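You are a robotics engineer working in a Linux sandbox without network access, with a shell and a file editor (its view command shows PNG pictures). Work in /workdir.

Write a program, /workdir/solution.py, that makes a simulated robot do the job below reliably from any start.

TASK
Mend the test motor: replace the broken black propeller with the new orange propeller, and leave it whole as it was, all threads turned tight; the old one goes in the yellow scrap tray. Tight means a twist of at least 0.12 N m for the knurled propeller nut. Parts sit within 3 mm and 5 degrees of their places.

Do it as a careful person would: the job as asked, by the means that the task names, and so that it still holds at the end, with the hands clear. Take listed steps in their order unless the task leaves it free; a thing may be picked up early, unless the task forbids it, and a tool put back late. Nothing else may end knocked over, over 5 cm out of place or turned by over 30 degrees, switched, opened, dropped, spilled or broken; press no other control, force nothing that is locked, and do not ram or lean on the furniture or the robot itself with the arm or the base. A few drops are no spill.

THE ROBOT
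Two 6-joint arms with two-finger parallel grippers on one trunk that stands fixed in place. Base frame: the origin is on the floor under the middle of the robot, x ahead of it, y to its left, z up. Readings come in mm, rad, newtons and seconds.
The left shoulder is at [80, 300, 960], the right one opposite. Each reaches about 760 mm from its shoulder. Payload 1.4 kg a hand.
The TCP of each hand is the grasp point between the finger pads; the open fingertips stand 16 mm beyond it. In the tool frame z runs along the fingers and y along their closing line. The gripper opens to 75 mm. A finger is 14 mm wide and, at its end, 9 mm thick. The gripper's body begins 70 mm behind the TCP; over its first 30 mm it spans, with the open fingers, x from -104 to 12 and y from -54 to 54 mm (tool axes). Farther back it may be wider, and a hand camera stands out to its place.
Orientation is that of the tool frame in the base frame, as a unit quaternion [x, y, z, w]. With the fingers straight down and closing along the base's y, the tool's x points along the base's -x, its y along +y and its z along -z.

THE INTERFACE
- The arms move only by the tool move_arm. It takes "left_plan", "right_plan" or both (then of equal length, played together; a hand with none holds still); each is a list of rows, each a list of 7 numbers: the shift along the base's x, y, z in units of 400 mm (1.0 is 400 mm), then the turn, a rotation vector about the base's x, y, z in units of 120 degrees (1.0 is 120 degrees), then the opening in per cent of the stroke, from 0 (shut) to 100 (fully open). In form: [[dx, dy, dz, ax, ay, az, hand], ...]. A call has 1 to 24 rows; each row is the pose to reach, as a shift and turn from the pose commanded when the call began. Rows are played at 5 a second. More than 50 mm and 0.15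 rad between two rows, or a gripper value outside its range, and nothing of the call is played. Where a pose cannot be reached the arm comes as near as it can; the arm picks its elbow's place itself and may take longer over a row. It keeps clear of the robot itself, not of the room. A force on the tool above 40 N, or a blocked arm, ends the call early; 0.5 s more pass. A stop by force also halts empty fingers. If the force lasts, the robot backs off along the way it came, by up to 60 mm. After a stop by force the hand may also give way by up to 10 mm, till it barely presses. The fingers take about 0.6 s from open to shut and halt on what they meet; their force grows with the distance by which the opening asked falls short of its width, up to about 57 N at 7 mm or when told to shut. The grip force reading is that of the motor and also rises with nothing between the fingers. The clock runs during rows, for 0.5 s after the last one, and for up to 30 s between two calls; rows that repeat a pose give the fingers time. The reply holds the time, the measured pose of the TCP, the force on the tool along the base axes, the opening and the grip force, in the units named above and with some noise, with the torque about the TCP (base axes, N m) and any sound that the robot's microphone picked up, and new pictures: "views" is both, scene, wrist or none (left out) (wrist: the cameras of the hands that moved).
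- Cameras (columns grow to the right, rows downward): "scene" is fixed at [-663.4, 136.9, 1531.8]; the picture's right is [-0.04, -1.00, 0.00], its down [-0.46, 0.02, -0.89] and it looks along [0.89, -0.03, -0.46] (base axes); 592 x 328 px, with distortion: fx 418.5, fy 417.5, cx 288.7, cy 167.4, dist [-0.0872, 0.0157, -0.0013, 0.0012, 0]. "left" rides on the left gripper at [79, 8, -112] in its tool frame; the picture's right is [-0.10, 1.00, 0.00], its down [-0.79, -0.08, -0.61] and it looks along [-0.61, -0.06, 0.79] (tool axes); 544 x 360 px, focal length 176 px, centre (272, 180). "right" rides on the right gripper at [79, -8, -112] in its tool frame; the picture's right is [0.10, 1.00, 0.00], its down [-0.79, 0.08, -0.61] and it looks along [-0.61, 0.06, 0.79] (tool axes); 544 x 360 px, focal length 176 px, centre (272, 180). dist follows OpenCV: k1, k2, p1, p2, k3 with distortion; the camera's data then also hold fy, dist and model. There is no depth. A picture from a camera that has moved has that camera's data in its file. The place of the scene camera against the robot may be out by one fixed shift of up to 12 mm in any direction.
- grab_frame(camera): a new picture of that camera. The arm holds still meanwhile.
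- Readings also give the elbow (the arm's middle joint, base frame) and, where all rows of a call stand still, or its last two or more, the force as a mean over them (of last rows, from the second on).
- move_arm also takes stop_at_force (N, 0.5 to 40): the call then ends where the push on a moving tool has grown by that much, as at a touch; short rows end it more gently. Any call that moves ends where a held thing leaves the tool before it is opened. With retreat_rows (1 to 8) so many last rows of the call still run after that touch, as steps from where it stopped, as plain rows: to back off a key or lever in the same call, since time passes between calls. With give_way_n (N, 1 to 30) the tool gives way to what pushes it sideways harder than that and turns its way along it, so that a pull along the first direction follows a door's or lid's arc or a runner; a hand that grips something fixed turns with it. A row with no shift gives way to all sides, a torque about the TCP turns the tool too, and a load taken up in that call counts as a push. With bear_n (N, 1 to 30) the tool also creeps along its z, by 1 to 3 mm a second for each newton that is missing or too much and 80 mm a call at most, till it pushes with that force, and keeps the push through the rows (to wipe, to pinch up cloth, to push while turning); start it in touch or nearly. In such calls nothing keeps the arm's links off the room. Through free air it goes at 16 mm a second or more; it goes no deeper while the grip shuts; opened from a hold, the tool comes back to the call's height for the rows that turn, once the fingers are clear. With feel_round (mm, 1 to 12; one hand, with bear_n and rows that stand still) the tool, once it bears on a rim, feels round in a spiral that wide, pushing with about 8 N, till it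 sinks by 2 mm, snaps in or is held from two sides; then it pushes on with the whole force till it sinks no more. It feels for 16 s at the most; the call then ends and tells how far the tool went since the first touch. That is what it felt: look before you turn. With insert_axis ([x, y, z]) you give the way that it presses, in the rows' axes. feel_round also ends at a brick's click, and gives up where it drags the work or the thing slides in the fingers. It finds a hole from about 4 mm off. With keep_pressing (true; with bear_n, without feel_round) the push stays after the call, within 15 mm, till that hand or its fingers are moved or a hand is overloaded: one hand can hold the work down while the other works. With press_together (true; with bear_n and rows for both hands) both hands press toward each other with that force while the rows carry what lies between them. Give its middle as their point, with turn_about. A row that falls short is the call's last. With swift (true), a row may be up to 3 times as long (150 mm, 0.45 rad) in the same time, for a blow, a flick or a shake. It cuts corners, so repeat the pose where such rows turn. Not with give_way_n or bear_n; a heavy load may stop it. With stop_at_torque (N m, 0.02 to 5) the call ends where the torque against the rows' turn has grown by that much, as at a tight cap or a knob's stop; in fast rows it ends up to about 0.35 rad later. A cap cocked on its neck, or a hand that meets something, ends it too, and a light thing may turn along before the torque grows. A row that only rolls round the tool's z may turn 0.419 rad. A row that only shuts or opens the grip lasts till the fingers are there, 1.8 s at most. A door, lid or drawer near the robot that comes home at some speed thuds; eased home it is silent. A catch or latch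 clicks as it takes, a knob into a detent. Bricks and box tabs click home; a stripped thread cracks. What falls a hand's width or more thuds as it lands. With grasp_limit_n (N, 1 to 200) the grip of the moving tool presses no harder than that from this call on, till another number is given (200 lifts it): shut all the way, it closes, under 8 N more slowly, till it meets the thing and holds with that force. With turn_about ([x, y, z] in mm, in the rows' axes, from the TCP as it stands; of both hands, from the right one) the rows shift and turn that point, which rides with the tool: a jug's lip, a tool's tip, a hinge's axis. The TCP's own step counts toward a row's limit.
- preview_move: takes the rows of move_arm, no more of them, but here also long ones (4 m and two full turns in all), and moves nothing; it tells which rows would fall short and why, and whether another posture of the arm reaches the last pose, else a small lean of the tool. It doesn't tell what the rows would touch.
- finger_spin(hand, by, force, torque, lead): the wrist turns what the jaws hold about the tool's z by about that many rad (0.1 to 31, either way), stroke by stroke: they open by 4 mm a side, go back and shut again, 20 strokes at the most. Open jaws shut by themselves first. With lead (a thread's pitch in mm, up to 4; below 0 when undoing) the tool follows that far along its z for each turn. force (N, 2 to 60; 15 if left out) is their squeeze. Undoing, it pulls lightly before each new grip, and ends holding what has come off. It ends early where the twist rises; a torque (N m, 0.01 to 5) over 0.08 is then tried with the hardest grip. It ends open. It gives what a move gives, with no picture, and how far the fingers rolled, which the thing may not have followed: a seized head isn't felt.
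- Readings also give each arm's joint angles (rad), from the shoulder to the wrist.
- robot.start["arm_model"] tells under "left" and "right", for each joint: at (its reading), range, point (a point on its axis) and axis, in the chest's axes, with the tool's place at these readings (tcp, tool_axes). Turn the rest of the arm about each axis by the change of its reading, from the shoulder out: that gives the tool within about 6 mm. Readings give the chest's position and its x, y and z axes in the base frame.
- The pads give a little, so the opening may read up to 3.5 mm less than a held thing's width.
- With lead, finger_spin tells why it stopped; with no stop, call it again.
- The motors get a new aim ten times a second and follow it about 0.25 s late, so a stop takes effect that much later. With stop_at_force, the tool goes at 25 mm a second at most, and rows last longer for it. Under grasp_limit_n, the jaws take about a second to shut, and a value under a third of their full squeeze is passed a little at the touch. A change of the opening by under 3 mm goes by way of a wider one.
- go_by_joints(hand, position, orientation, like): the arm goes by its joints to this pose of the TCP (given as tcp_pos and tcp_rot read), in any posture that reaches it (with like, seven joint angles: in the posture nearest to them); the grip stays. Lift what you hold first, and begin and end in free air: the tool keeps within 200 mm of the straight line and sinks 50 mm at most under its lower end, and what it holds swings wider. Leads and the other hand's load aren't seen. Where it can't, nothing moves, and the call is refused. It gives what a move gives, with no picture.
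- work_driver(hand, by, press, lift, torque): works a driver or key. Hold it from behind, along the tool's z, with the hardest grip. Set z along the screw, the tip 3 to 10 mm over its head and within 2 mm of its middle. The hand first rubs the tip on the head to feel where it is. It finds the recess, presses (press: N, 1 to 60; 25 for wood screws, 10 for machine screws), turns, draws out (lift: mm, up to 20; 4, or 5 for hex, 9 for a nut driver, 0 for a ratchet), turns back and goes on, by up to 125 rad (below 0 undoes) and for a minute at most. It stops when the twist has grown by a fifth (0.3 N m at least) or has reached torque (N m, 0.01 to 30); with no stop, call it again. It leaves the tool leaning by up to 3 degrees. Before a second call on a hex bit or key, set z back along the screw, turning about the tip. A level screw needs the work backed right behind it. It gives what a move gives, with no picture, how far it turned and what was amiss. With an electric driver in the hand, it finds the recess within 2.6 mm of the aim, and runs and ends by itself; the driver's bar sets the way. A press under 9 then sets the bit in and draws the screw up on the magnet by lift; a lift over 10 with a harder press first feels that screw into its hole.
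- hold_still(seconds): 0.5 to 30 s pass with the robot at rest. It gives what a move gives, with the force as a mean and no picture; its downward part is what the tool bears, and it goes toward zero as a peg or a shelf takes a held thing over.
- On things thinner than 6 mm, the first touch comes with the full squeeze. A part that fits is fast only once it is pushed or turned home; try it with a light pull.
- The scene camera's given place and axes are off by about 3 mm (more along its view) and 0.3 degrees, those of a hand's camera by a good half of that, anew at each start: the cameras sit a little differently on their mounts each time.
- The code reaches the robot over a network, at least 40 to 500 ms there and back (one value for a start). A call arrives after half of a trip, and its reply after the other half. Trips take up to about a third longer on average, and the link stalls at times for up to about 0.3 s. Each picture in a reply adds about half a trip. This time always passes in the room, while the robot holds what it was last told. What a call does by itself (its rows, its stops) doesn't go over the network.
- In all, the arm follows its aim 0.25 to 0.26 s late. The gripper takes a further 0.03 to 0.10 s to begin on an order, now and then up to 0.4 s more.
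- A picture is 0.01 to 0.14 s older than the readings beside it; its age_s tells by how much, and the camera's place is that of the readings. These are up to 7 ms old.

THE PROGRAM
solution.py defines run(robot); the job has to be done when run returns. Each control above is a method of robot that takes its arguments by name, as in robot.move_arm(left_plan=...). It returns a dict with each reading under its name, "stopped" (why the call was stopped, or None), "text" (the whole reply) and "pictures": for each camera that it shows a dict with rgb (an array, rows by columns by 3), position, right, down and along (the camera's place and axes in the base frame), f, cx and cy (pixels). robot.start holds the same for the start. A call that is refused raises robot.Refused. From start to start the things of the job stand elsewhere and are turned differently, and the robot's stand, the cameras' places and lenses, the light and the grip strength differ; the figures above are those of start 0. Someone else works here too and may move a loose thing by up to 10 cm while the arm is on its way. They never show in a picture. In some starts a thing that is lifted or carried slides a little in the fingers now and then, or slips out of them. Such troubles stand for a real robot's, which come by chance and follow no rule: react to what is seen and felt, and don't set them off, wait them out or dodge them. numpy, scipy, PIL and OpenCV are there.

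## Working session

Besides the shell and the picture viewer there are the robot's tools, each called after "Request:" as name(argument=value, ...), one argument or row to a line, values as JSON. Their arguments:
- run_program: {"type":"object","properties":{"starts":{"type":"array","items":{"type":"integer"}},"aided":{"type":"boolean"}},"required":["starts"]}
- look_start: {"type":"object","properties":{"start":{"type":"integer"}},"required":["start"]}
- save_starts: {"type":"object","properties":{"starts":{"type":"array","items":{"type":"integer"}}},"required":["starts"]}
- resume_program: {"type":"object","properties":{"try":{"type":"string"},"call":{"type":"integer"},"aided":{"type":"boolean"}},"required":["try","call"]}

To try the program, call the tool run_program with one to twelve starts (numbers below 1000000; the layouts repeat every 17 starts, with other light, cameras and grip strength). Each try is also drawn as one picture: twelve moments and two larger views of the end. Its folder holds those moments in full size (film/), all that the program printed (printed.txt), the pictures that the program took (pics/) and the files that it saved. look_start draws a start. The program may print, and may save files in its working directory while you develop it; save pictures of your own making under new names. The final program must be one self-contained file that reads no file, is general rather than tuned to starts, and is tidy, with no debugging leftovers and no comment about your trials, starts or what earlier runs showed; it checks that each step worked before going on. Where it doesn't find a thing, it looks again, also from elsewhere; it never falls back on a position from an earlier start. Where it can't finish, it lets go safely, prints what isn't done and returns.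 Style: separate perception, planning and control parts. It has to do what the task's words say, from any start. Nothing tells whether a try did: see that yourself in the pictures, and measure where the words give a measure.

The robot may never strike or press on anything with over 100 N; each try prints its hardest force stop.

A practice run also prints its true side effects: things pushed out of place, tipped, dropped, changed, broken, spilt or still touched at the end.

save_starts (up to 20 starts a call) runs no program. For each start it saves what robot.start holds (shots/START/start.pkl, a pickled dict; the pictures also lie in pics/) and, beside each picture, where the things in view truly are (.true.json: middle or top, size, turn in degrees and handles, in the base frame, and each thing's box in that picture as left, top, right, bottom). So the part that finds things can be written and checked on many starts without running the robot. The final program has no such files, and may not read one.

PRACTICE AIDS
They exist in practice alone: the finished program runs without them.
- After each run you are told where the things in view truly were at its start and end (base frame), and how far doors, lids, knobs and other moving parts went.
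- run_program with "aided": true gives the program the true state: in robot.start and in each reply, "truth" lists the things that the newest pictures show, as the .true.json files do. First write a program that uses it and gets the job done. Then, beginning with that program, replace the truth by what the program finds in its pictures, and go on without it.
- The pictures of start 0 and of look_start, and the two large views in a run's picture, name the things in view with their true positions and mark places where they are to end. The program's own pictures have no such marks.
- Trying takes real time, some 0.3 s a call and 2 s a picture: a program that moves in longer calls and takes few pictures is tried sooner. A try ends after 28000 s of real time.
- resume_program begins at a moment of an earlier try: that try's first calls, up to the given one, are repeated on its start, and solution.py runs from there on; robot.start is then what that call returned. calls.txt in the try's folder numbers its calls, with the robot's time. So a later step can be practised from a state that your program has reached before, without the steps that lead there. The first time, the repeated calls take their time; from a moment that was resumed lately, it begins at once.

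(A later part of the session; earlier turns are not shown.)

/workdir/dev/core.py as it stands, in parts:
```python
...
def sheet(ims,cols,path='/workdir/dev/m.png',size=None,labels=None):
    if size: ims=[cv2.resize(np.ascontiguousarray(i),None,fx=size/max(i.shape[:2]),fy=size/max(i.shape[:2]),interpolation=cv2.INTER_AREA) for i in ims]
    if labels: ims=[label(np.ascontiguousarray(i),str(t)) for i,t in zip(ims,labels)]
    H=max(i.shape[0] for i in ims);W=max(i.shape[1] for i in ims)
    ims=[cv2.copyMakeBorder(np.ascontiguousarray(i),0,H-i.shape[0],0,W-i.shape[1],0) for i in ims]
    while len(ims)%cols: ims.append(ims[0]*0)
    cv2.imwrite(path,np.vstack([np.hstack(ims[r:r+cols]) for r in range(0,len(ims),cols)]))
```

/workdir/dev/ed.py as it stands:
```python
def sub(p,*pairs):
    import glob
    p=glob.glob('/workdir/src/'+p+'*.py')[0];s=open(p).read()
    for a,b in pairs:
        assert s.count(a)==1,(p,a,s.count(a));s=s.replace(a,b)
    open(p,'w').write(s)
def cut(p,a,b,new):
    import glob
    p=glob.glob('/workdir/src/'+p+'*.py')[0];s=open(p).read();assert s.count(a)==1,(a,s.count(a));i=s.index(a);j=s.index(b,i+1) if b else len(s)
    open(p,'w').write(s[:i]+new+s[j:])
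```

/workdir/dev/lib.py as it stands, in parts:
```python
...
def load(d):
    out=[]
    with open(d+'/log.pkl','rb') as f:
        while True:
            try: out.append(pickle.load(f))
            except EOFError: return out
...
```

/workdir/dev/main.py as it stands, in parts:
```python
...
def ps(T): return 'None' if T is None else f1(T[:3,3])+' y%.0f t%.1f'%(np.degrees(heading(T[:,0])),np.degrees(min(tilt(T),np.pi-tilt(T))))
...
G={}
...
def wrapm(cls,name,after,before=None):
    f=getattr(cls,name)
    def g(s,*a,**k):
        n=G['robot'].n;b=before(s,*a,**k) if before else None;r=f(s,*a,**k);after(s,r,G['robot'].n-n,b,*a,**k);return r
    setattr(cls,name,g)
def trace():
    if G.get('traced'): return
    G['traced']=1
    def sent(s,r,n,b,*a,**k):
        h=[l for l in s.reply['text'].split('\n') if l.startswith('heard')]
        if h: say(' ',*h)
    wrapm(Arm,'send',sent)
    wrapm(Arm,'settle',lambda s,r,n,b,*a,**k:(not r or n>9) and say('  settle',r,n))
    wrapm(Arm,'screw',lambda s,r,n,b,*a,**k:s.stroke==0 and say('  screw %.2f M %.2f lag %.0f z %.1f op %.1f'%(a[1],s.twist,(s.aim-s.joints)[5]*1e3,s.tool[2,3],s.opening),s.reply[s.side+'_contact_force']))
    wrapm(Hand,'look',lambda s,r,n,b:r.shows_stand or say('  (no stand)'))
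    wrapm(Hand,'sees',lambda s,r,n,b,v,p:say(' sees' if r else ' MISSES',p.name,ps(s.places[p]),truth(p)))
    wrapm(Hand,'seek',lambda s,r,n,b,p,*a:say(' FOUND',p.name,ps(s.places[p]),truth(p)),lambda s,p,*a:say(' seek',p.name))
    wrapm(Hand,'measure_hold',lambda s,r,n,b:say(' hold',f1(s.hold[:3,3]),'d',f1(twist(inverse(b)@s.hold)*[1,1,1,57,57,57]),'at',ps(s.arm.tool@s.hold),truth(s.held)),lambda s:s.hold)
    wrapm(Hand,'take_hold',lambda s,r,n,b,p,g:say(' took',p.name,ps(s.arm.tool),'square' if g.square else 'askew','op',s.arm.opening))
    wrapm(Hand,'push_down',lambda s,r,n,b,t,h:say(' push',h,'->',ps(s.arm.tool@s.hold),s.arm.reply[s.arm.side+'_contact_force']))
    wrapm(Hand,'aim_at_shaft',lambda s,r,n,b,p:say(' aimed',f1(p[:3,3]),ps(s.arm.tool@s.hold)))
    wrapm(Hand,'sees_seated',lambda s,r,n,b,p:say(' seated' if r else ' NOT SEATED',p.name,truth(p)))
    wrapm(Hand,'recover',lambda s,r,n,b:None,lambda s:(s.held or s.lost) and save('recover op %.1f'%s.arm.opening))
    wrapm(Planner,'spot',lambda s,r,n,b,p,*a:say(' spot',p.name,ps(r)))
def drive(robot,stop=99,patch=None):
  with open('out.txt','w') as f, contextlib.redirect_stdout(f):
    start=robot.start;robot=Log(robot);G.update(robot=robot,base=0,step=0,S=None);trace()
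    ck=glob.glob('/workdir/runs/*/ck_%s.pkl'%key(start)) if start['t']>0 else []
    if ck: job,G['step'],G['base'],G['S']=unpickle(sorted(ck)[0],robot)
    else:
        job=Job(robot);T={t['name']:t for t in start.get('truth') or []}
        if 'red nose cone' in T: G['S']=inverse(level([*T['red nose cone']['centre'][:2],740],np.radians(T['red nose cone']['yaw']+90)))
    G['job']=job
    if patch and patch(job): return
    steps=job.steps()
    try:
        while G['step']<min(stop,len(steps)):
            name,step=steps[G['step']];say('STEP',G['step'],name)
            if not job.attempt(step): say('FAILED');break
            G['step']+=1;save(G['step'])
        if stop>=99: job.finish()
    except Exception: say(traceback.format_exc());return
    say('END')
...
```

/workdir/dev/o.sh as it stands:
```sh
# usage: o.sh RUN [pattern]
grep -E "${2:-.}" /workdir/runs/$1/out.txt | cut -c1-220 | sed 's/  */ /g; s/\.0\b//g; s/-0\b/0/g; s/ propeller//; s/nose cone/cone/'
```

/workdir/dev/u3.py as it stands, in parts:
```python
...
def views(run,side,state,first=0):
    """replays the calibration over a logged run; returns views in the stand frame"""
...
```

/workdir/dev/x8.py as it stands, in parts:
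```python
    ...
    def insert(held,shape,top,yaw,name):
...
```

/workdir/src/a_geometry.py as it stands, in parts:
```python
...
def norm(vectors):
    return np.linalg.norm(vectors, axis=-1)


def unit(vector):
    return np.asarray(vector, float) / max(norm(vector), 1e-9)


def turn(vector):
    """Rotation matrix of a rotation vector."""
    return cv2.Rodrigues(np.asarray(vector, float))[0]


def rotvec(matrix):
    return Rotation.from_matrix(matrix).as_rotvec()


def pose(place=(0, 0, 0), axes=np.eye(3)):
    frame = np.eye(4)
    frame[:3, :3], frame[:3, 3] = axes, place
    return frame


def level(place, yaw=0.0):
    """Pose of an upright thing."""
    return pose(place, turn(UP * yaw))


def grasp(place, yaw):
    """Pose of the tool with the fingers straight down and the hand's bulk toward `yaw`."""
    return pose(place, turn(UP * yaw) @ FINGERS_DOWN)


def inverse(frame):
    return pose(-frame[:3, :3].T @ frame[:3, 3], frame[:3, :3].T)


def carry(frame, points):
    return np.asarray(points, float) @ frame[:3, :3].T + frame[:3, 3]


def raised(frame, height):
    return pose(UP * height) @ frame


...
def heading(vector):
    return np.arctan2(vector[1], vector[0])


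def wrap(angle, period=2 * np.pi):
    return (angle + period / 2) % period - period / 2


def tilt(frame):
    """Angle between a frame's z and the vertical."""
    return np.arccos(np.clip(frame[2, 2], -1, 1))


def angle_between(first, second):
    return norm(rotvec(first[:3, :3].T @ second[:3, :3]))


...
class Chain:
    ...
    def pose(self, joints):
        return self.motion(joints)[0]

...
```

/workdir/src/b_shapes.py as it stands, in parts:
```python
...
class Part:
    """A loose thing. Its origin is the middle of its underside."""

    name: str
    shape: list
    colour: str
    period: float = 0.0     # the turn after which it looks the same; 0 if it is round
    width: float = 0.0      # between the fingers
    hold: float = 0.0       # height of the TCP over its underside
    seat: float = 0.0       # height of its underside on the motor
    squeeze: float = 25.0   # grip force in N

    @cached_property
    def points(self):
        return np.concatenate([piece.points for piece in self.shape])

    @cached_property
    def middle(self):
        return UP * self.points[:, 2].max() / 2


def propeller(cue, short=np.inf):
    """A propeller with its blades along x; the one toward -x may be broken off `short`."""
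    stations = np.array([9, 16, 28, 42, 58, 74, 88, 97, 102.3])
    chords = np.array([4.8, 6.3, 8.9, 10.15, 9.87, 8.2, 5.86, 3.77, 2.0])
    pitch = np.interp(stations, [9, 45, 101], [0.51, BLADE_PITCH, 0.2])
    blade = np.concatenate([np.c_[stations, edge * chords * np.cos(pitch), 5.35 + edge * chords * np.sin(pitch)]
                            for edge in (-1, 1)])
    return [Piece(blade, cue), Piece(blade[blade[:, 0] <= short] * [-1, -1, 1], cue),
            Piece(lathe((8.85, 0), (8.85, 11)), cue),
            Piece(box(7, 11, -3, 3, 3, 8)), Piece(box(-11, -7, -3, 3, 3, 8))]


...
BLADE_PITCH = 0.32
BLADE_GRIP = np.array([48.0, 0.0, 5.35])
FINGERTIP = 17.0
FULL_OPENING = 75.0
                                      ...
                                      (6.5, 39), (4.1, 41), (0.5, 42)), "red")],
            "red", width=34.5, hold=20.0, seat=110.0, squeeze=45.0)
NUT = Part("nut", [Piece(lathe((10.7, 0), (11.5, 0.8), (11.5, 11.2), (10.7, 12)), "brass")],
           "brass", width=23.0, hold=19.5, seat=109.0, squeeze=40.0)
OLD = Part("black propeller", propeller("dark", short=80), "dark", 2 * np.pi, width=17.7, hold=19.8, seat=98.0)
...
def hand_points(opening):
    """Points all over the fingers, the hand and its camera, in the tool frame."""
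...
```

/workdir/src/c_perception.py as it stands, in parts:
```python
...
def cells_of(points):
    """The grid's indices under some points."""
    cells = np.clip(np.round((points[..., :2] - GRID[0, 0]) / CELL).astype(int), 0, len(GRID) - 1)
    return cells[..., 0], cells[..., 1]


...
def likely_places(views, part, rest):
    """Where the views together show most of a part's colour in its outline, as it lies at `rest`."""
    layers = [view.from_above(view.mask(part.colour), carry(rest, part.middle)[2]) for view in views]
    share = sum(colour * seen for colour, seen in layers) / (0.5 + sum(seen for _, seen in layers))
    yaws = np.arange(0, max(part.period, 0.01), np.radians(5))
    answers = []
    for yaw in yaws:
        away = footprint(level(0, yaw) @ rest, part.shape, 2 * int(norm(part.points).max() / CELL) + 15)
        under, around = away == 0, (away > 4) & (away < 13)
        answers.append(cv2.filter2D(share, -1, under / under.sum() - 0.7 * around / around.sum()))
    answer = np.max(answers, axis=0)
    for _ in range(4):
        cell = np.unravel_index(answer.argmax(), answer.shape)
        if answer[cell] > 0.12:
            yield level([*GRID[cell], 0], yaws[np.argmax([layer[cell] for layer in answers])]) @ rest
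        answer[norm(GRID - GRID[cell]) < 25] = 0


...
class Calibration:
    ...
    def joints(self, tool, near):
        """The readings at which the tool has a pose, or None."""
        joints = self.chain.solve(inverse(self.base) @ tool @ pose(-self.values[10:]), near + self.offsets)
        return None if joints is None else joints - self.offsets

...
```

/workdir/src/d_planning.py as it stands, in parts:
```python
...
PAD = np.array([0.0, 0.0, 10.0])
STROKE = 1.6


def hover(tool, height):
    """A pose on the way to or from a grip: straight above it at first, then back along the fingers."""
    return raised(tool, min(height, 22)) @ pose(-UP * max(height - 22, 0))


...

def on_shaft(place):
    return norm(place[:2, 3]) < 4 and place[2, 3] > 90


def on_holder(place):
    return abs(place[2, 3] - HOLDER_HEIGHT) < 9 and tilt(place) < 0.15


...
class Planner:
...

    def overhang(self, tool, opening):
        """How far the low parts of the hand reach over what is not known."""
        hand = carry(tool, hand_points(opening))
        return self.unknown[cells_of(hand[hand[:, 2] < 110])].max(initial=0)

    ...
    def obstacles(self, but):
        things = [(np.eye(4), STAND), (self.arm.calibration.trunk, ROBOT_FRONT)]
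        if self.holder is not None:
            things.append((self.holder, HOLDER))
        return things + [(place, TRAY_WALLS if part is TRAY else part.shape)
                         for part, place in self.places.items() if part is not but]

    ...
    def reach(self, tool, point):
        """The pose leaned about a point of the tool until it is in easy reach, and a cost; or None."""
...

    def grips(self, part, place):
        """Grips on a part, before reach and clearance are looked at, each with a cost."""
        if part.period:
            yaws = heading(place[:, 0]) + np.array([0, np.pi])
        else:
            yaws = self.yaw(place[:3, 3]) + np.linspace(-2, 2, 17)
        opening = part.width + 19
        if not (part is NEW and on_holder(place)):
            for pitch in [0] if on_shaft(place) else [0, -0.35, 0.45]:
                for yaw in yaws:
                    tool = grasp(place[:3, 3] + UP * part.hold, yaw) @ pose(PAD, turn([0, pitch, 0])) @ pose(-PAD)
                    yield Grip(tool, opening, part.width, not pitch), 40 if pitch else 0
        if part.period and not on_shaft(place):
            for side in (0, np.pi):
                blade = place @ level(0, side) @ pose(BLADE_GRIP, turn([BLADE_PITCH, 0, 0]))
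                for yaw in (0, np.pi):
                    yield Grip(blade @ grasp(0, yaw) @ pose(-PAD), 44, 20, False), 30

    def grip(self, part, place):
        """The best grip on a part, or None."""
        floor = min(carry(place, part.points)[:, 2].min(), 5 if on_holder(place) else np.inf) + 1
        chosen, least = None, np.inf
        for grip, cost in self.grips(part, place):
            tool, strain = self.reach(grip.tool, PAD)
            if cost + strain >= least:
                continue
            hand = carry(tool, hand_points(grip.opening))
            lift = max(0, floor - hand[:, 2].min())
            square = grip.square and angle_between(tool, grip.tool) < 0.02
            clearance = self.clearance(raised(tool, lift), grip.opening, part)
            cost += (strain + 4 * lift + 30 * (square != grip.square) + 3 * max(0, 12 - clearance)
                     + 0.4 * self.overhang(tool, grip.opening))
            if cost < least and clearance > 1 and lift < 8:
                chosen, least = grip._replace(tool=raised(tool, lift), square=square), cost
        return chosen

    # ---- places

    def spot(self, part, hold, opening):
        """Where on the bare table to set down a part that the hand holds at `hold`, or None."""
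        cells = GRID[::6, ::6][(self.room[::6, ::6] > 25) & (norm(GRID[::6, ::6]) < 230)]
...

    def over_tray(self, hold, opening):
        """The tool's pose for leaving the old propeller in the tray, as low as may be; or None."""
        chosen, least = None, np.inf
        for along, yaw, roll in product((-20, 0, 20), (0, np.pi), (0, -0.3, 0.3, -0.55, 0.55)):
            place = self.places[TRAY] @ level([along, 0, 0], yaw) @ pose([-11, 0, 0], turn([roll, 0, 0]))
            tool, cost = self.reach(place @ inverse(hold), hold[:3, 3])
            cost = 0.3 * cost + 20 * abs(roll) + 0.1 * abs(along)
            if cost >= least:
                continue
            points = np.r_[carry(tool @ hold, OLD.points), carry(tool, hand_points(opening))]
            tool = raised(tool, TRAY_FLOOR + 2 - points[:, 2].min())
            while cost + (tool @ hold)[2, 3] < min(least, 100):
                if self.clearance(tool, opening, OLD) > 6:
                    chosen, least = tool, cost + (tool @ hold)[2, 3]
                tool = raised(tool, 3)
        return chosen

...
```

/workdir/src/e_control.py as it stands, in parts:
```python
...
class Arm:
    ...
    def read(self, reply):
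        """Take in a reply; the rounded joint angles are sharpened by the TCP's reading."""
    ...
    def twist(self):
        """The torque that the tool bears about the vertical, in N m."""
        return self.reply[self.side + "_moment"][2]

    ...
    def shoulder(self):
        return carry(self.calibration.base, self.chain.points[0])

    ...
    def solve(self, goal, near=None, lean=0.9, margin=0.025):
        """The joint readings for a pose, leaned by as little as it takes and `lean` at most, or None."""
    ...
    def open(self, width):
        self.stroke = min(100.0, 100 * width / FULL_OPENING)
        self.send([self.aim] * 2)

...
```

```bash
cd /workdir && for s in 41 42 44 47 49 50; do echo == $s; sh dev/o.sh 029_start$s 'mode|DROP|heard|Err|^ *[0-9]+ +[0-9]+ +TRUE' | cut -d' ' -f4- | uniq | tr '\n' ';'; echo; done
```

```text
== 41
heard: pop;mode 2 from [-29.1 -135.6 69.3] y-90 t0.1;DROPPED cone to [-29.4 -135.3 111.5] y161 t0.8;TRUE [-29 -135 0] y179 t0;
== 42
heard: pop;mode 0 from [0.4 0.4 161] y1 t0.3;heard: thud;DROPPED cone to [-39.4 -136.8 179.6] y-74 t0.4;TRUE [-25 -90 0] y-90 t0;
== 44
heard: pop;mode 0 from [1.6 1.5 162.2] y1 t0.7;heard: thud;DROPPED cone to [-39.7 -134.6 183.6] y-101 t1.2;TRUE [-26 -95 0] y-90 t0;mode 0 from [-99.5 22 155.3] y90 t1;heard: thud;DROPPED orange to [-99.7 66.2 186.7] y-90 t10.7;TRUE [-101 21 0.5] y-90 t0;
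== 47
heard: pop;mode 1 from [-100.2 8.4 152.6] y165 t0.3;heard: thud;DROPPED cone to [-98.6 8.8 191.1] y-98 t0.5;TRUE [-100 5 0] y76 t0;mode 1 from [-87.7 -75 100.8] y105 t0.2;DROPPED orange to [-79.6 -123.3 133.7] y106 t19.7;TRUE [-59 -69 0.5] y-83 t180;
== 49
heard: pop;mode 2 from [-99.4 33.9 70.3] y0 t0.1;DROPPED cone to [-98.4 34.5 110.7] y-99 t0.3;TRUE [-99 31 0] y-91 t0;mode 2 from [-112.2 32.5 150.2] y-90 t0.2;heard: thud, thud;DROPPED orange to [-107.6 80.8 188.3] y-91 t18.6;TRUE [-234 2 -690.5] y119 t146;
== 50
heard: pop;mode 1 from [-40.7 -135.9 148.5] y-90 t0.2;heard: thud;DROPPED cone to [-38 -136 192] y167 t0.7;TRUE [-66 -111 -6] y-128 t109;mode 1 from [-89.3 8.6 100.1] y-90 t0.3;heard: thud;DROPPED orange to [-89.3 -38.7 139.9] y-89 t8.7;TRUE [-92 6 0.5] y91 t0;
```

```bash
cd /workdir && sh dev/o.sh 029_start42 | tail -9; sh dev/o.sh 029_start41 | tail -5; python3 - <<'EOF'
import sys; sys.path.insert(0,'/workdir/dev')
from core import *
ims=[];lab=[]
L=load('runs/029_start42')
P=[(i,r) for i,(n,k,r) in enumerate(L) if r.get('pictures') and 'right' in r['pictures']]
for i,r in P[-6:]:
    print(i,r['t'],[(t['name'][:12],t['centre'],t['tilt']) for t in r['truth'] if t['name'] in('orange propeller','propeller holder')])
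for i,r in P[-3:]: ims.append(r['pictures']['right']['rgb'][::-1,::-1,::-1]);lab.append(i)
V=pickle.load(open('runs/029_start47/views.pkl','rb'));ims.append(V[4][1][::-1,::-1,::-1]);lab.append('47 flipped')
sheet(ims,2,labels=lab)
EOF
```

```text
 32 79 TRUE [-25 -90 0] y-90 t0
 35 88 TRUE [-25 -90 0] y-90 t0
 37 94 TRUE [-25 -90 0] y-90 t0
 39 98 TRUE [-25 -90 0] y-90 t0
 43 106 sees orange [101.1 42.4 27.6] y77 t1.5 TRUE [101 44 25.5] y-102 t0
 46 110 sees orange [101 42.1 27.1] y77 t1.6 TRUE [101 44 25.5] y-102 t0
 50 117 took orange [117.1 87.2 47.9] y-98 t24.4 askew op 1.8
 54 122 seek orange
 58 133 FOUND orange [134.5 32.3 -1.6] y138 t0.5 TRUE [134 32 0.5] y-42 t180
 39 92 TRUE [-29 -135 0] y179 t0
 41 96 TRUE [-29 -135 0] y179 t0
 46 107 sees orange [83.5 -120.6 27.4] y80 t1.1 TRUE [83 -121 25.5] y-99 t0
 49 110 sees orange [83.6 -121.2 26.5] y80 t1.3 TRUE [83 -121 25.5] y-99 t0
 53 116 took orange [93.8 -74.2 40] y81 t17.2 askew op 18.7
37 93.8 [('orange prope', [501.0, -16.0, 771.0], 0), ('propeller ho', [501.0, -16.0, 759.0], 0)]
39 97.8 [('orange prope', [501.0, -16.0, 771.0], 0), ('propeller ho', [501.0, -16.0, 759.0], 0)]
43 106.5 [('orange prope', [501.0, -16.0, 771.0], 0), ('propeller ho', [501.0, -16.0, 759.0], 0)]
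46 110.2 [('orange prope', [501.0, -16.0, 771.0], 0), ('propeller ho', [501.0, -16.0, 759.0], 0)]
54 122.4 [('orange prope', [534.0, -28.0, 745.0], 180), ('propeller ho', [467.0, -18.0, 768.0], 24)]
58 133.3 [('orange prope', [534.0, -28.0, 745.0], 180), ('propeller ho', [467.0, -18.0, 768.0], 24)]
```

View /workdir/dev/m.png

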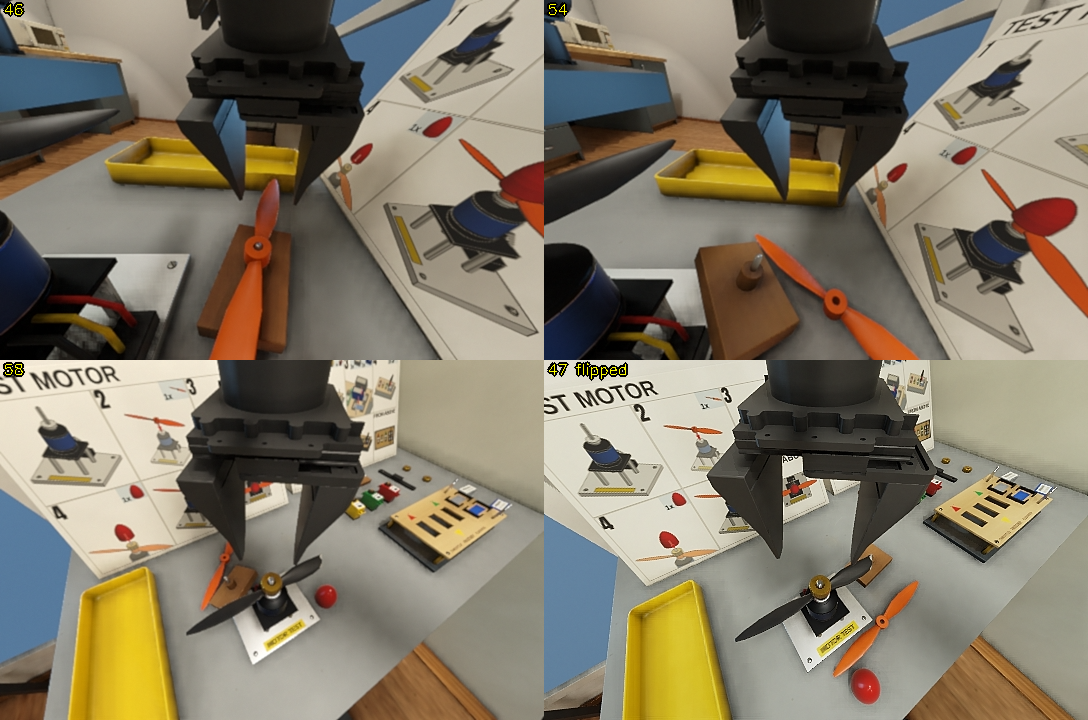

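```bash
cd /workdir && python3 - <<'EOF'
import sys; sys.path.insert(0,'/workdir/dev')
from core import *
L=load('runs/029_start42')
for i in range(43,55):
    n,k,r=L[i];rows=np.array(k['right_plan'])
    print(i,len(rows),(rows[-1,:3]*400).round(1),r['right_tcp_pos'],r['right_contact_force'],r['right_opening'],r['right_grip_force'],r['right_joint angles'],r.get('heard',''))
print([t for t in L[46][2]['truth'] if t['name'] in('orange propeller','propeller holder')])
EOF
```

```text
43 1 [0. 0. 0.] [508.8, 22.0, 825.6] [-0.1, -0.1, 0.6] 43.7 0.0 [0.63, 1.096, 0.0, 0.77, 0.963, 1.403, -0.812] 
44 3 [  2.9   8.6 -23.2] [512.4, 29.9, 802.3] [-1.7, -1.4, 0.1] 43.7 0.2 [0.637, 1.189, 0.0, 0.681, 0.967, 1.408, -0.789] 
45 2 [0. 0. 0.] [512.4, 30.0, 802.2] [-2.3, -2.2, -0.4] 43.7 0.1 [0.637, 1.189, 0.0, 0.681, 0.967, 1.408, -0.789] 
46 1 [0. 0. 0.] [512.4, 30.0, 802.2] [-2.4, -1.2, 0.5] 43.7 0.0 [0.637, 1.189, 0.0, 0.681, 0.967, 1.408, -0.789] 
47 6 [ -0.3   1.7 -17.8] [511.5, 31.9, 782.6] [-2.6, -2.3, 0.3] 43.7 0.1 [0.641, 1.222, 0.0, 0.691, 0.93, 1.408, -0.785] 
48 2 [6.8 1.  7. ] [516.9, 34.6, 785.1] [-0.2, -0.6, -0.4] 43.7 0.0 [0.639, 1.22, 0.0, 0.691, 0.908, 1.412, -0.782] 
49 2 [-2.3 -1.7  0.3] [516.6, 34.5, 784.7] [5.0, 3.3, 0.0] 43.7 0.1 [0.641, 1.215, 0.0, 0.7, 0.904, 1.41, -0.787] 
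50 2 [0. 0. 0.] [522.8, 34.2, 791.2] [-2.8, -1.8, 0.3] 1.8 50.0 [0.637, 1.215, 0.0, 0.681, 0.906, 1.422, -0.794] 
51 2 [0. 0. 0.] [518.5, 32.5, 788.1] [-1.7, -1.3, 1.1] 43.5 0.1 [0.639, 1.215, 0.0, 0.691, 0.913, 1.419, -0.792] 
52 3 [ -3.6 -11.9  48. ] [513.8, 24.5, 827.0] [2.6, 0.9, -0.6] 43.5 0.1 [0.632, 1.101, 0.0, 0.759, 0.948, 1.417, -0.796] 
53 2 [0. 0. 0.] [513.9, 24.3, 826.9] [3.5, 3.3, 0.7] 43.5 0.1 [0.63, 1.101, 0.0, 0.761, 0.948, 1.417, -0.796] 
54 1 [0. 0. 0.] [513.9, 24.3, 826.9] [3.6, 2.0, 0.0] 43.5 0.0 [0.63, 1.101, 0.0, 0.761, 0.948, 1.417, -0.796] 
[{'name': 'orange propeller', 'centre': [501.0, -16.0, 771.0], 'size': [203.0, 19.0, 11.0], 'yaw': -102.0, 'tilt': 0, 'foot_top_z': [766.0, 777.0]}, {'name': 'propeller holder', 'centre': [501.0, -16.0, 759.0], 'size': [80.0, 50.0, 39.0], 'yaw': -102.0, 'tilt': 0, 'foot_top_z': [740.0, 779.0]}]
```

```bash
cd /workdir && cat > dev/rp.py <<'EOF'
"""replay a logged run (same code!) with hooks: from rp import *; ...; replay(run)"""
import sys,os
sys.path.insert(0,'/workdir/dev')
import main
from main import *
class Fake:
    Refused=KeyError
    def __init__(s,d): s.L=load(d);s.start=s.L[0][2];s.i=0
    def move_arm(s,**k):
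        s.i+=1;return s.L[s.i][2]
def P_(*a): print(*a,file=sys.stderr)
def replay(run):
    os.makedirs('/tmp/rp'+run,exist_ok=True);os.chdir('/tmp/rp'+run);ns={}
    exec(open('/workdir/runs/%s/solution.py'%run).read(),ns)
    try: ns['run'](Fake('/workdir/runs/'+run))
    except Exception as e: P_('ended',repr(e)[:80])
EOF
cat > /tmp/b.py <<'EOF'
import sys; sys.path.insert(0,'/workdir/dev')
from rp import *
def before(s,p,g):
    if p is NEW:
        pl=s.places[p];t=s.arm.tool
        tr=[x for x in G['robot'].last.get('truth') or [] if x['name']=='orange propeller']
        b=min((pl@level(0,sd)@pose(BLADE_GRIP,turn([BLADE_PITCH,0,0])) for sd in(0,np.pi)),key=lambda b:norm((b-t)[:3,3]))
        rel=inverse(b)@t
        P_(sys.argv[1],'pad in blade frame',carry(rel,PAD),'closing',np.degrees(rel[:3,1]*np.sign(rel[1,1]))[[0,2]],'z',np.degrees(rel[:2,2]),'j3',s.arm.joints[2].round(2),'tool',ps(t))
        return t
wrapm(Hand,'take_hold',lambda s,r,n,b,p,g:p is NEW and P_('    moved',twist(inverse(b)@s.arm.tool)*[1,1,1,57,57,57],s.arm.opening),before)
replay(sys.argv[1])
EOF
(for r in 42 41 44; do python3 /tmp/b.py 029_start$r; done) 2>/tmp/1 & (for r in 47 49 50; do python3 /tmp/b.py 029_start$r; done) 2>/tmp/2; wait; cat /tmp/1 /tmp/2
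```

```text
029_start42 pad in blade frame [ 1.47 -1.36  0.3 ] closing [ -2.49 -21.72] z [ 22.77 -19.03] j3 0.7 tool [111.8 86.3 41.5] y-98 t23.9
    moved [-4.07 -5.67 -4.6   1.18 -0.25 -0.61] 1.8
ended Trouble('there is no way to grip the orange propeller')
029_start41 pad in blade frame [ 0.01  0.06 -1.97] closing [0.09 0.12] z [-0.58  0.12] j3 1.02 tool [93.7 -74.2 39.9] y81 t17.2
    moved [ 0.04 -0.   -0.17 -0.01  0.01 -0.  ] 18.7
ended Trouble('the arm was stopped (stopped in row 6 (right hand): the held thing left
029_start44 pad in blade frame [-0.38  0.56  2.57] closing [ -1.87 -10.93] z [  8.81 -10.52] j3 0.72 tool [85.7 11.6 45.2] y-94 t10.2
    moved [ 0.79  1.17  2.23 -0.26  0.04  0.17] 18.3
029_start47 pad in blade frame [-0.34 -0.76  1.39] closing [0.03 1.19] z [0.67 1.19] j3 1.89 tool [30.7 -172.2 42.4] y98 t18.1
    moved [ 0.4  -0.09  0.19  0.04  0.13  0.17] 18.8
029_start49 pad in blade frame [-0.27  0.47  1.54] closing [-0.07  0.7 ] z [0.91 0.7 ] j3 2.3 tool [30.3 -173.0 44.9] y87 t18.0
    moved [0.09 0.03 0.01 0.01 0.03 0.17] 18.4
029_start50 pad in blade frame [ 0.23 -0.58  0.28] closing [ -1.43 -11.65] z [  6.38 -11.43] j3 0.9 tool [108.3 -8.6 41.2] y76 t9.1
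    moved [ 0.57  0.64 -0.16 -0.17  0.18 -0.03] 18.2
```

```bash
cd /workdir && python3 - <<'EOF'
import sys; sys.path.insert(0,'/workdir/dev')
from core import *
L=load('runs/029_start42')
im=lambda r,s:r['pictures'][s]['rgb'][::-1,::-1,::-1]
z=lambda i,x0,y0,x1,y1:cv2.resize(i[y0:y1,x0:x1].copy(),None,fx=3.5,fy=3.5,interpolation=cv2.INTER_CUBIC)
a=z(im(L[46][2],'right'),180,170,370,360);b=z(im(L[54][2],'right'),200,190,390,360)
L=load('runs/025_start21');c=z(im(L[277][2],'left' if 'left' in L[277][2]['pictures'] else 'right'),180,150,370,360)
sheet([a,b,c],3,labels=['upright on holder','flipped on table','upright on table'])
EOF
ls runs/029_start47/film runs/029_start47/pics | head -40
```

```text
runs/029_start47/film:
00_0s.png
01_12s.png
02_28s.png
03_53s.png
04_65s.png
05_78s.png
06_97s.png
07_113s.png
08_131s.png
09_149s.png
10_168s.png
11_179s.png

runs/029_start47/pics:
000_left.json
000_left.png
000_right.json
000_right.png
000_scene.json
000_scene.png
005_left.json
005_left.png
009_right.json
009_right.png
012_right.json
012_right.png
016_right.json
016_right.png
019_right.json
019_right.png
025_right.json
025_right.png
029_right.json
029_right.png
039_right.json
039_right.png
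052_right.json
052_right.png
056_right.json
```

View /workdir/dev/m.png

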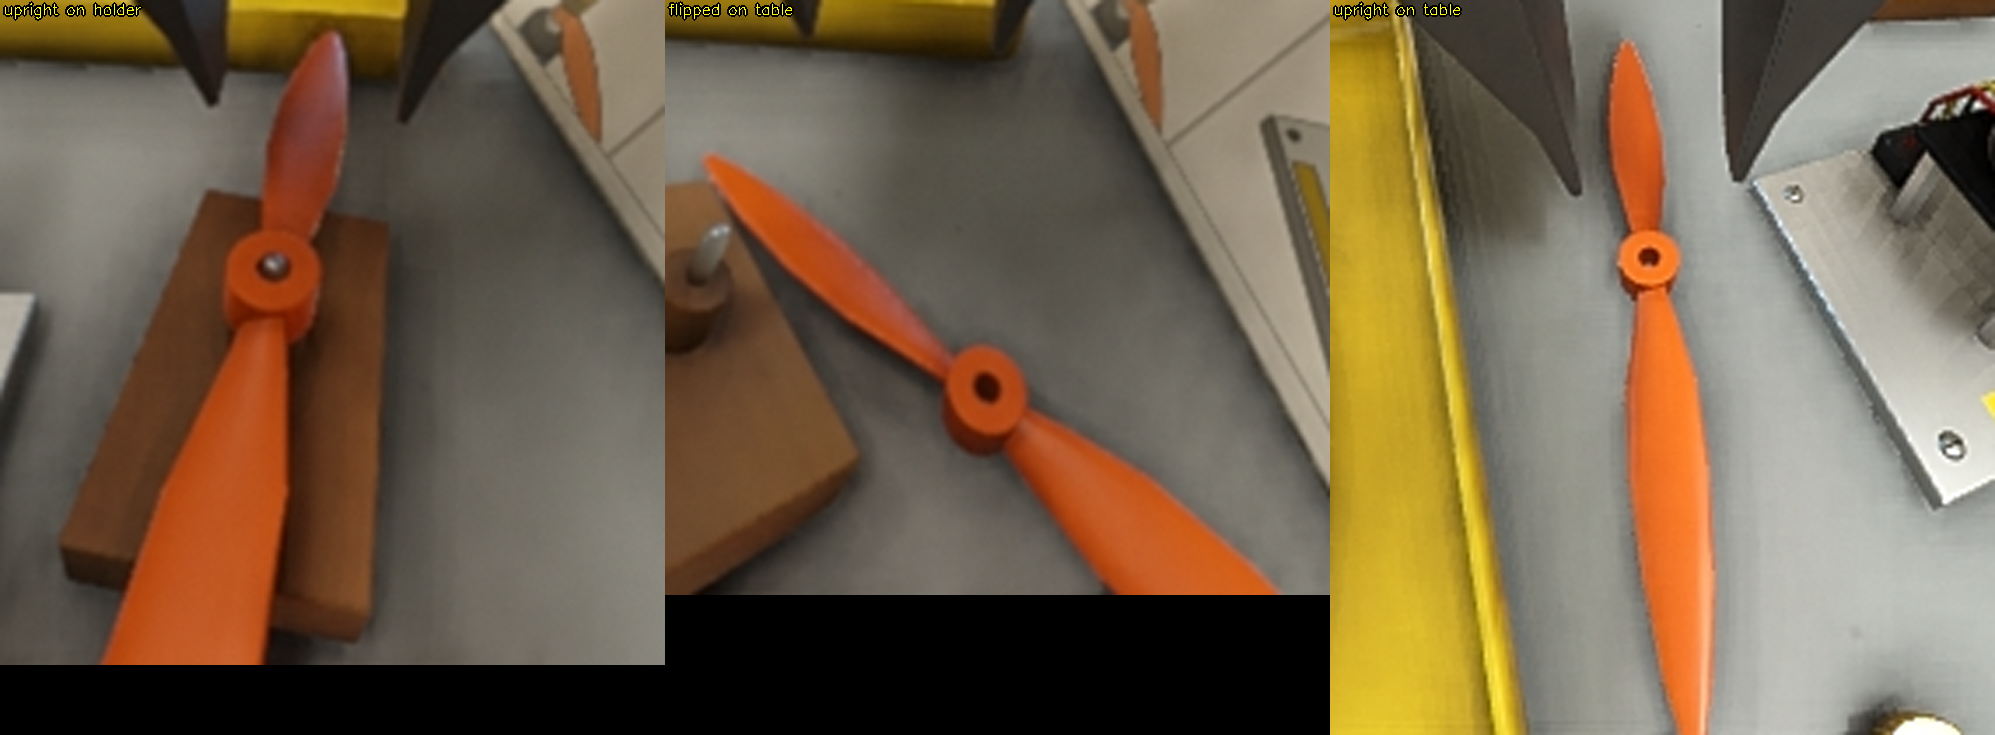

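```bash
cd /workdir && sh dev/o.sh 026_start37 'tray|black' | head -20; cat dev/w2.py; cat dev/w1.py | head -40
```

```text
 0 0 STEP 0 find the motor, the tray and the new
 14 36 seek scrap tray
 14 36 FOUND scrap tray [50 208.5 1.6] y0 t1.5 
 176 404 STEP 3 put the old in the tray
 181 413 sees black [0 0 98] y90 t0 TRUE [0 10 97.5] y-90 t0
 184 417 sees black [0 0 98] y90 t0 TRUE [0 10 97.5] y-90 t0
 187 422 took black [0.5 0.2 117.4] y-90 t0.4 square op 17.2
 194 441 sees scrap tray [51.4 208.4 2.9] y-1 t1.3 
 196 448 sees scrap tray [51.1 209.1 2.4] y-1 t0.9 
 203 464 sees scrap tray [59.1 203.1 3.9] y0 t0.8 
 203 464 sees black [48.7 205.1 5.8] y0 t0.3 TRUE [49 203 3.5] y-180 t0
from w1 import *
from main import ps,f1
for run in sorted(glob.glob('../runs/024_*'))[int(sys.argv[1]):int(sys.argv[2])]:
    a,V=loadviews(run);T=truths(run);t0=time.time();h=Hand(a);P=Planner(a,bare_table(V),h.places);h.planner=P;m=find_on_shaft(V,OLD);h.places[OLD]=level(UP*98,heading(m.pose[:,0]))
    n=T['orange propeller'];h.places[NEW]=raised(n,-5);P.holder=raised(n,-31);h.places[TRAY]=raised(T['yellow scrap tray'],-15)@level(0,np.pi/2)
    o='%.2f '%m.score+ps(m.pose)+run[-7:]+' '+a.side+' y0 %.0f'%np.degrees(P.yaw())
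    def tl(t): return f1(t[:3,3])+' y%.0f l%.0f'%(np.degrees(heading(-t[:,0])),180-np.degrees(tilt(t)))
    for part in(CONE,NUT,OLD,NEW):
        g=P.grip(part,h.places[part]);o+='\n   %s %s'%(part.name[:4],g and tl(g.tool));hold=inverse(g.tool)@(h.places[part] if part.period else level(h.places[part][:3,3],heading(-g.tool[:,0])))
        if part is OLD: t=P.over_tray(hold,33);o+=' tray '+tl(t);h.places[OLD]=t@hold
        else:
            s=P.spot(part,hold,g.opening);o+=' spot '+(s is not None and tl(s@inverse(hold)) or 'NONE')
            if s is not None: h.places[part]=s
    print(o.replace('.0',''),'%.1fs'%(time.time()-t0))
from core import *
import time
def loadviews(run):
    D=pickle.load(open(run+'/views.pkl','rb'));V=[]
    for rgb,f,c,h,cam,q in D['views']:
        v=View(dict(rgb=rgb,f=f,cx=c[0]+.5,cy=c[1]+.5),cam);v.hidden=h;v.joints=q;V.append(v)
    a=Arm.__new__(Arm);a.__dict__.update(D['arm']);return a,V
def truths(run):
    L=load(run);T={}
    for n,kw,r in L:
        for t in r.get('truth') or []: T[t['name']]=t
    c=T['red nose cone'];S=inverse(level([*c['centre'][:2],740],np.radians(T['broken black propeller']['yaw']+90)))
    return {k:S@level(t['centre'],np.radians(t['yaw'])) for k,t in T.items() if 'centre' in t}
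if __name__=='__main__':
  ims=[]
  for run in sorted(glob.glob('../runs/024_*')):
    a,V=loadviews(run);T=truths(run);t0=time.time();o=run[-7:]
    for part,name,rests in((NEW,'orange propeller',[level(UP*26),level(0)]),(TRAY,'yellow scrap tray',[level(0)])):
        m=search(V,part,rests)
        if m.pose is None: o+=' NONE';continue
        e=carry(m.pose,part.middle)-T[name][:3,3];o+=' | %.2f %s %.1f'%(m.score,e.round(1),np.degrees(wrap(heading(m.pose[:,0])-heading(T[name][:,0])+(np.pi/2 if part is TRAY else 0),np.pi)))
        o+=str(np.array([recognise(v,part,m.pose,spread(2,2,2,.01,.01,.02)).score for v in V]))
    print(o,'%.1fs'%(time.time()-t0))
    b=bare_table(V);L=[v.from_above(v.rgb,0) for v in V];im=sum(l*s[...,None] for l,s in L)/np.maximum(sum(s for l,s in L),1)[...,None]
    im=np.ascontiguousarray(im[...,::-1].astype(np.uint8));cs,_=cv2.findContours(b.astype(np.uint8),cv2.RETR_LIST,cv2.CHAIN_APPROX_NONE);cv2.drawContours(im,cs,-1,(0,255,0),1)
    ims.append(label(np.ascontiguousarray(im[::-1,::-1][50:330]),run[-7:]))
  sheet(ims,4)
```

```bash
cd /workdir && cat > /tmp/e.py <<'EOF'
import sys; sys.path.insert(0,'/workdir/dev')
from ed import *
sub('b',('''    squeeze: float = 25.0   # grip force in N
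''','''    squeeze: float = 25.0   # grip force in N
    topple: float = 0.0     # its tilt when it lies on its side; 0 if it cannot
'''),('squeeze=45.0)','squeeze=45.0, topple=1.9)'),('squeeze=40.0)','squeeze=40.0, topple=np.pi / 2)'),
('''        return UP * self.points[:, 2].max() / 2
''','''        return UP * self.points[:, 2].max() / 2

    def resting(self, axes):
        """Its pose on the table, its middle over the origin, when it is turned to `axes`."""
        return pose(-np.r_[(axes @ self.middle)[:2], (self.points @ axes[2]).min()], axes)
'''),
('BLADE_GRIP = np.array([48.0, 0.0, 5.35])\n','BLADE_HEIGHT = 5.35\n'),
('5.35 + edge * chords * np.sin(pitch)]\n                            for edge in (-1, 1)])','BLADE_HEIGHT + edge * chords * np.sin(pitch)]\n                            for edge in (-1, 1)])'),
('''    blade = np.concatenate([np.c_[stations, edge * chords * np.cos(pitch), BLADE_HEIGHT + edge * chords * np.sin(pitch)]
                            for edge in (-1, 1)])
''','''    across = np.c_[0 * chords, chords * np.cos(pitch), chords * np.sin(pitch)]
    blade = np.concatenate([np.outer(stations, [1, 0, 0]) + UP * BLADE_HEIGHT + edge * across for edge in (-1, 1)])
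'''))
sub('d',('''def on_shaft(place):
    return norm(place[:2, 3]) < 4 and place[2, 3] > 90
''','''def pitched(tool, angle):
    """A tool pose swung about the line along which the pads close."""
    return tool @ pose(PAD, turn([0, angle, 0])) @ pose(-PAD)


def on_shaft(place):
    return norm(place[:2, 3]) < 4 and place[2, 3] > 90
'''),
('''    def overhang(self''','''    @cached_property
    def margin(self):
        """How far each cell lies from the table's edge and from other people's things."""
        return CELL * cv2.distanceTransform((self.unknown < 8).astype(np.uint8), cv2.DIST_L2, 5)

    def overhang(self'''))
cut('d','    def grips(','    def over_tray','''    def grips(self, part, place):
        """Grips on a part, before reach and clearance are looked at, each with a cost."""
        upright = tilt(place) < (0.07 if part.period else 0.5)
        frame = level(place[:3, 3], heading(place[:, 0])) if upright else place
        if part.period:
            bodies = [] if on_holder(place) else [frame @ grasp(UP * part.hold, yaw) for yaw in (0, np.pi)]
        elif upright:
            yaws = self.yaw(place[:3, 3]) + np.linspace(-2, 2, 17)
            bodies = [grasp(place[:3, 3] + UP * part.hold, yaw) for yaw in yaws]
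        else:
            pad = carry(place, UP * min(part.middle[2], part.hold - PAD[2]))
            bodies = [grasp(pad, heading(place[:, 2]) + yaw) @ pose(-PAD) for yaw in (0, np.pi)]
        pitches = [0] if on_shaft(place) else [0, -0.35, 0.45] if upright else [0, -0.25, -0.45, 0.3, 0.6, 0.8]
        for tool, pitch, play in product(bodies, pitches, (19, 10)):
            square = upright and not pitch
            yield Grip(pitched(tool, pitch), part.width + play, part.width, square), 19 - play + 40 * (not square)
        if part.period and not on_shaft(place):
            for side, station, yaw, pitch in product((0, np.pi), (48, 34, 66), (0, np.pi), (0, -0.25, 0.25, 0.5)):
                blade = frame @ level(0, side) @ pose([station, 0, BLADE_HEIGHT], turn([BLADE_PITCH, 0, 0]))
                tool = pitched(blade @ grasp(0, yaw) @ pose(-PAD), pitch)
                yield Grip(tool, 42, 19.5, False), 30 + abs(station - 48) + 25 * abs(pitch)

    def grip(self, part, place):
        """The best grip on a part, or None."""
        floor = min(carry(place, part.points)[:, 2].min(), 5 if on_holder(place) else np.inf) + 1
        chosen, least = None, np.inf
        for grip, cost in sorted(self.grips(part, place), key=lambda option: option[1]):
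            tool, strain = self.reach(grip.tool, PAD) if cost < least else (None, np.inf)
            if cost + strain >= least:
                continue
            lift = max(0, floor - carry(tool, hand_points(grip.opening))[:, 2].min())
            tool, skew = raised(tool, lift), norm(np.cross(tool[:3, 1], grip.tool[:3, 1]))
            square = grip.square and angle_between(tool, grip.tool) < 0.02
            clearance = self.clearance(tool, grip.opening, part)
            cost += (strain + 4 * lift + 30 * (square != grip.square) + 600 * max(0, skew - 0.13)
                     + 3 * max(0, 12 - clearance) + 0.4 * self.overhang(tool, grip.opening))
            if tilt(place) > 0.5:
                cost += 150 * tilt(self.righted(part, inverse(tool) @ place, grip.opening))
            if cost < least and clearance > 0 and lift < 6:
                chosen, least = grip._replace(tool=tool, square=square), cost
        return chosen

    # ---- places

    def righted(self, part, hold, opening):
        """The most upright pose in which a part held at `hold` can be set on the table."""
        pitch = np.arctan2(-hold[0, 2], -hold[2, 2])
        for angle in np.arange(0, abs(pitch) + 0.04, 0.04):
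            rest = part.resting(turn(-np.sign(pitch) * angle * hold[1, :3]))
            if carry(rest @ inverse(hold), hand_points(opening))[:, 2].min() > (3 if angle else 0.5):
                break
        return rest

    def spot(self, part, hold, opening):
        """Where on the bare table to set down a part that the hand holds at `hold`, or None.

        It is to stand there so that it can be gripped squarely. What lay on its side
        and cannot be righted from this hold is laid down so that it can be from the next.
        """
        rest = self.righted(part, hold, opening)
        lying = tilt(rest) > RIGHTS_ITSELF
        if lying:
            rest = part.resting(turn(unit(rotvec(rest[:3, :3])) * part.topple))
        cells = GRID[::6, ::6][(self.room[::6, ::6] > 25) & (norm(GRID[::6, ::6]) < 230)]
        away, options = cells - self.arm.shoulder[:2], []
        for yaw in np.radians(np.arange(0, 360, 15)):
            outline = cells_of(cells[:, None] + carry(level(0, yaw) @ rest, part.points[::3])[:, :2])
            room, margin = self.room[outline].min(1), self.margin[outline].min(1)
            wrist = np.abs(wrap(heading(np.cross(level(0, yaw)[:3, :3] @ (rest @ inverse(hold))[:3, 1], UP))
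                                - heading(away.T)))
            costs = (0.4 * norm(cells) - np.minimum(room, 50) - 0.7 * np.minimum(margin, 100)
                     + np.maximum(np.abs(norm(away) - 340) - 60, 0) + 5 * wrist ** 2)
            fit = (room > 10) & (wrist < (np.pi if tilt(rest) > 0.1 else 2))
            options += [(cost, *cell, yaw) for cost, cell in zip(costs[fit], cells[fit])]
        for _, x, y, yaw in sorted(options):
            place = level([x, y, 0], yaw) @ rest
            tool = place @ inverse(hold)
            if (self.overhang(tool, opening) < 15
                    and min(gap(carry(place, part.points), *thing) for thing in self.obstacles(part)) > 25
                    and self.arm.solve(hover(tool, 40), lean=0, margin=0.05) is not None
                    and self.clearance(tool, opening, part) > 12):
                grip = self.grip(part, place if lying else level([x, y, 0], yaw))
                if grip and (grip.square or lying and tilt(
                        self.righted(part, inverse(grip.tool) @ place, grip.opening)) < RIGHTS_ITSELF - 0.05):
                    return place
        return None

''')
sub('d',('STROKE = 1.6\n','STROKE = 1.6\nRIGHTS_ITSELF = 0.72\n'))
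sub('c',('''    yaws = np.arange(0, max(part.period, 0.01), np.radians(5))
''','''    yaws = np.arange(0, 2 * np.pi, np.radians(30)) if tilt(rest) else np.arange(0, max(part.period, 0.01), np.radians(5))
'''))
EOF
python3 /tmp/e.py; cd dev; python3 w2.py 0 6 > /tmp/1 & python3 w2.py 6 12 > /tmp/2; wait; cat /tmp/1 /tmp/2 | sed 's/^[0-9.]* \[.*start/start/' | cut -c1-100 | tr -d '\n' | sed 's/start/\n/g; s/   / |/g; s/\.[0-9]//g'
```

```text
17 left y0 -66 |nose [-0 0 130] y-81 l0 spot [116 80 19] y-45 l0 |nut [-0 0 128] y-95 l0 spot [44 104 19] y45 l0 |blac [-0 0 117] y-90 l0 tray [61 210 25] y0 l0 |oran [135 -76 40] y-84 l17 spot [-87 81 21] y-103 l28 19s
18 right y0 31 |nose [-0 -0 130] y-69 l0 spot [-4 -148 19] y15 l0 |nut [-0 -0 128] y89 l0 spot [-64 -124 19] y105 l0 |blac [-0 -0 117] y90 l0 tray [16 201 35] y-1 l29 |oran [123 -132 40] y76 l18 spot [-109 -63 13] y-89 l18 11s
20 right y0 20 |nose [-0 0 130] y78 l0 spot [8 -136 19] y-30 l0 |nut [-0 -0 128] y92 l0 spot [-76 -124 19] y-15 l0 |blac [-0 -0 117] y90 l0 tray [16 207 30] y-0 l9 |oran [149 -41 40] y112 l18 spot [67 -227 17] y44 l18 14s
22 right y0 25 |nose [-0 -0 130] y97 l0 spot [-16 -136 19] y-45 l0 |nut [-0 -0 128] y-89 l0 spot [-64 -196 19] y-15 l0 |blac [-0 0 117] y90 l0 tray [16 202 29] y-0 l24 |oran [162 -104 40] y106 l18 spot [32 -192 17] y-1 l18 17s
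23 left y0 -62 |nose [-0 0 130] y-77 l0 spot [80 104 19] y-45 l0 |nut [-0 0 128] y-91 l0 spot [-40 -100 19] y-90 l0 |blac [-0 0 117] y-90 l0 tray [80 210 25] y-0 l0 |oran [37 -125 40] y-123 l18 spot [-74 -164 17] y-76 l18 13s
24 right y0 29 |nose [-0 -0 130] y72 l0 spot [-28 -136 19] y-45 l0 |nut [-0 -0 128] y86 l0 spot [-76 104 19] y90 l0 |blac [-0 -0 117] y90 l0 tray [39 204 27] y-0 l17 |oran [72 -167 40] y81 l18 spot [137 -28 13] y91 l18 13s
26 left y0 -39 |nose [-0 0 130] y-97 l0 spot [44 104 19] y-0 l0 |nut [-0 0 128] y-97 l0 spot [-100 -4 19] y-75 l0 |blac [-0 0 117] y-90 l0 tray [61 210 25] y-0 l0 |oran [133 -170 40] y63 l23 spot [-59 -118 31] y-8 l29 23s
28 right y0 32 |nose [-0 -0 130] y-68 l0 spot [-4 -148 19] y15 l0 |nut [-0 -0 128] y89 l0 spot [-76 -112 19] y-30 l0 |blac [-0 -0 117] y90 l0 tray [16 200 35] y-1 l29 |oran [141 -43 40] y78 l23 spot [-43 -221 22] y10 l35 13s
29 left y0 -74 |nose [-0 0 130] y-74 l0 spot [92 92 19] y-60 l0 |nut [-0 0 128] y-89 l0 spot [116 32 19] y-60 l0 |blac [-0 0 117] y-90 l0 tray [80 210 25] y-0 l0 |oran [41 -79 40] y-64 l18 spot [-97 -63 13] y-89 l18 6s
30 right y0 31 |nose [-0 -0 130] y-84 l0 spot [-64 -136 19] y-15 l0 |nut [-0 -0 128] y-84 l0 spot [-52 -196 19] y-30 l0 |blac [-0 -0 117] y90 l1 tray [15 200 36] y-2 l33 |oran [33 -170 40] y99 l18 spot [113 -158 13] y76 l18 33s
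31 right y0 32 |nose [-0 -0 130] y-68 l0 spot [-4 -148 19] y15 l0 |nut [-0 -0 128] y90 l0 spot [-76 -112 19] y-30 l0 |blac [-0 -0 117] y90 l0 tray [16 200 35] y-1 l29 |oran [186 -85 40] y-85 l18 spot [48 -193 12] y16 l18 15s
32 right y0 25 |nose [-0 -0 130] y82 l0 spot [-40 -112 19] y-75 l0 |nut [-0 -0 128] y97 l0 spot [-40 104 19] y135 l0 |blac [-0 -0 117] y90 l0 tray [37 208 26] y-0 l5 |oran [33 -171 40] y87 l18 spot [106 -15 13] y-89 l18 8s
```

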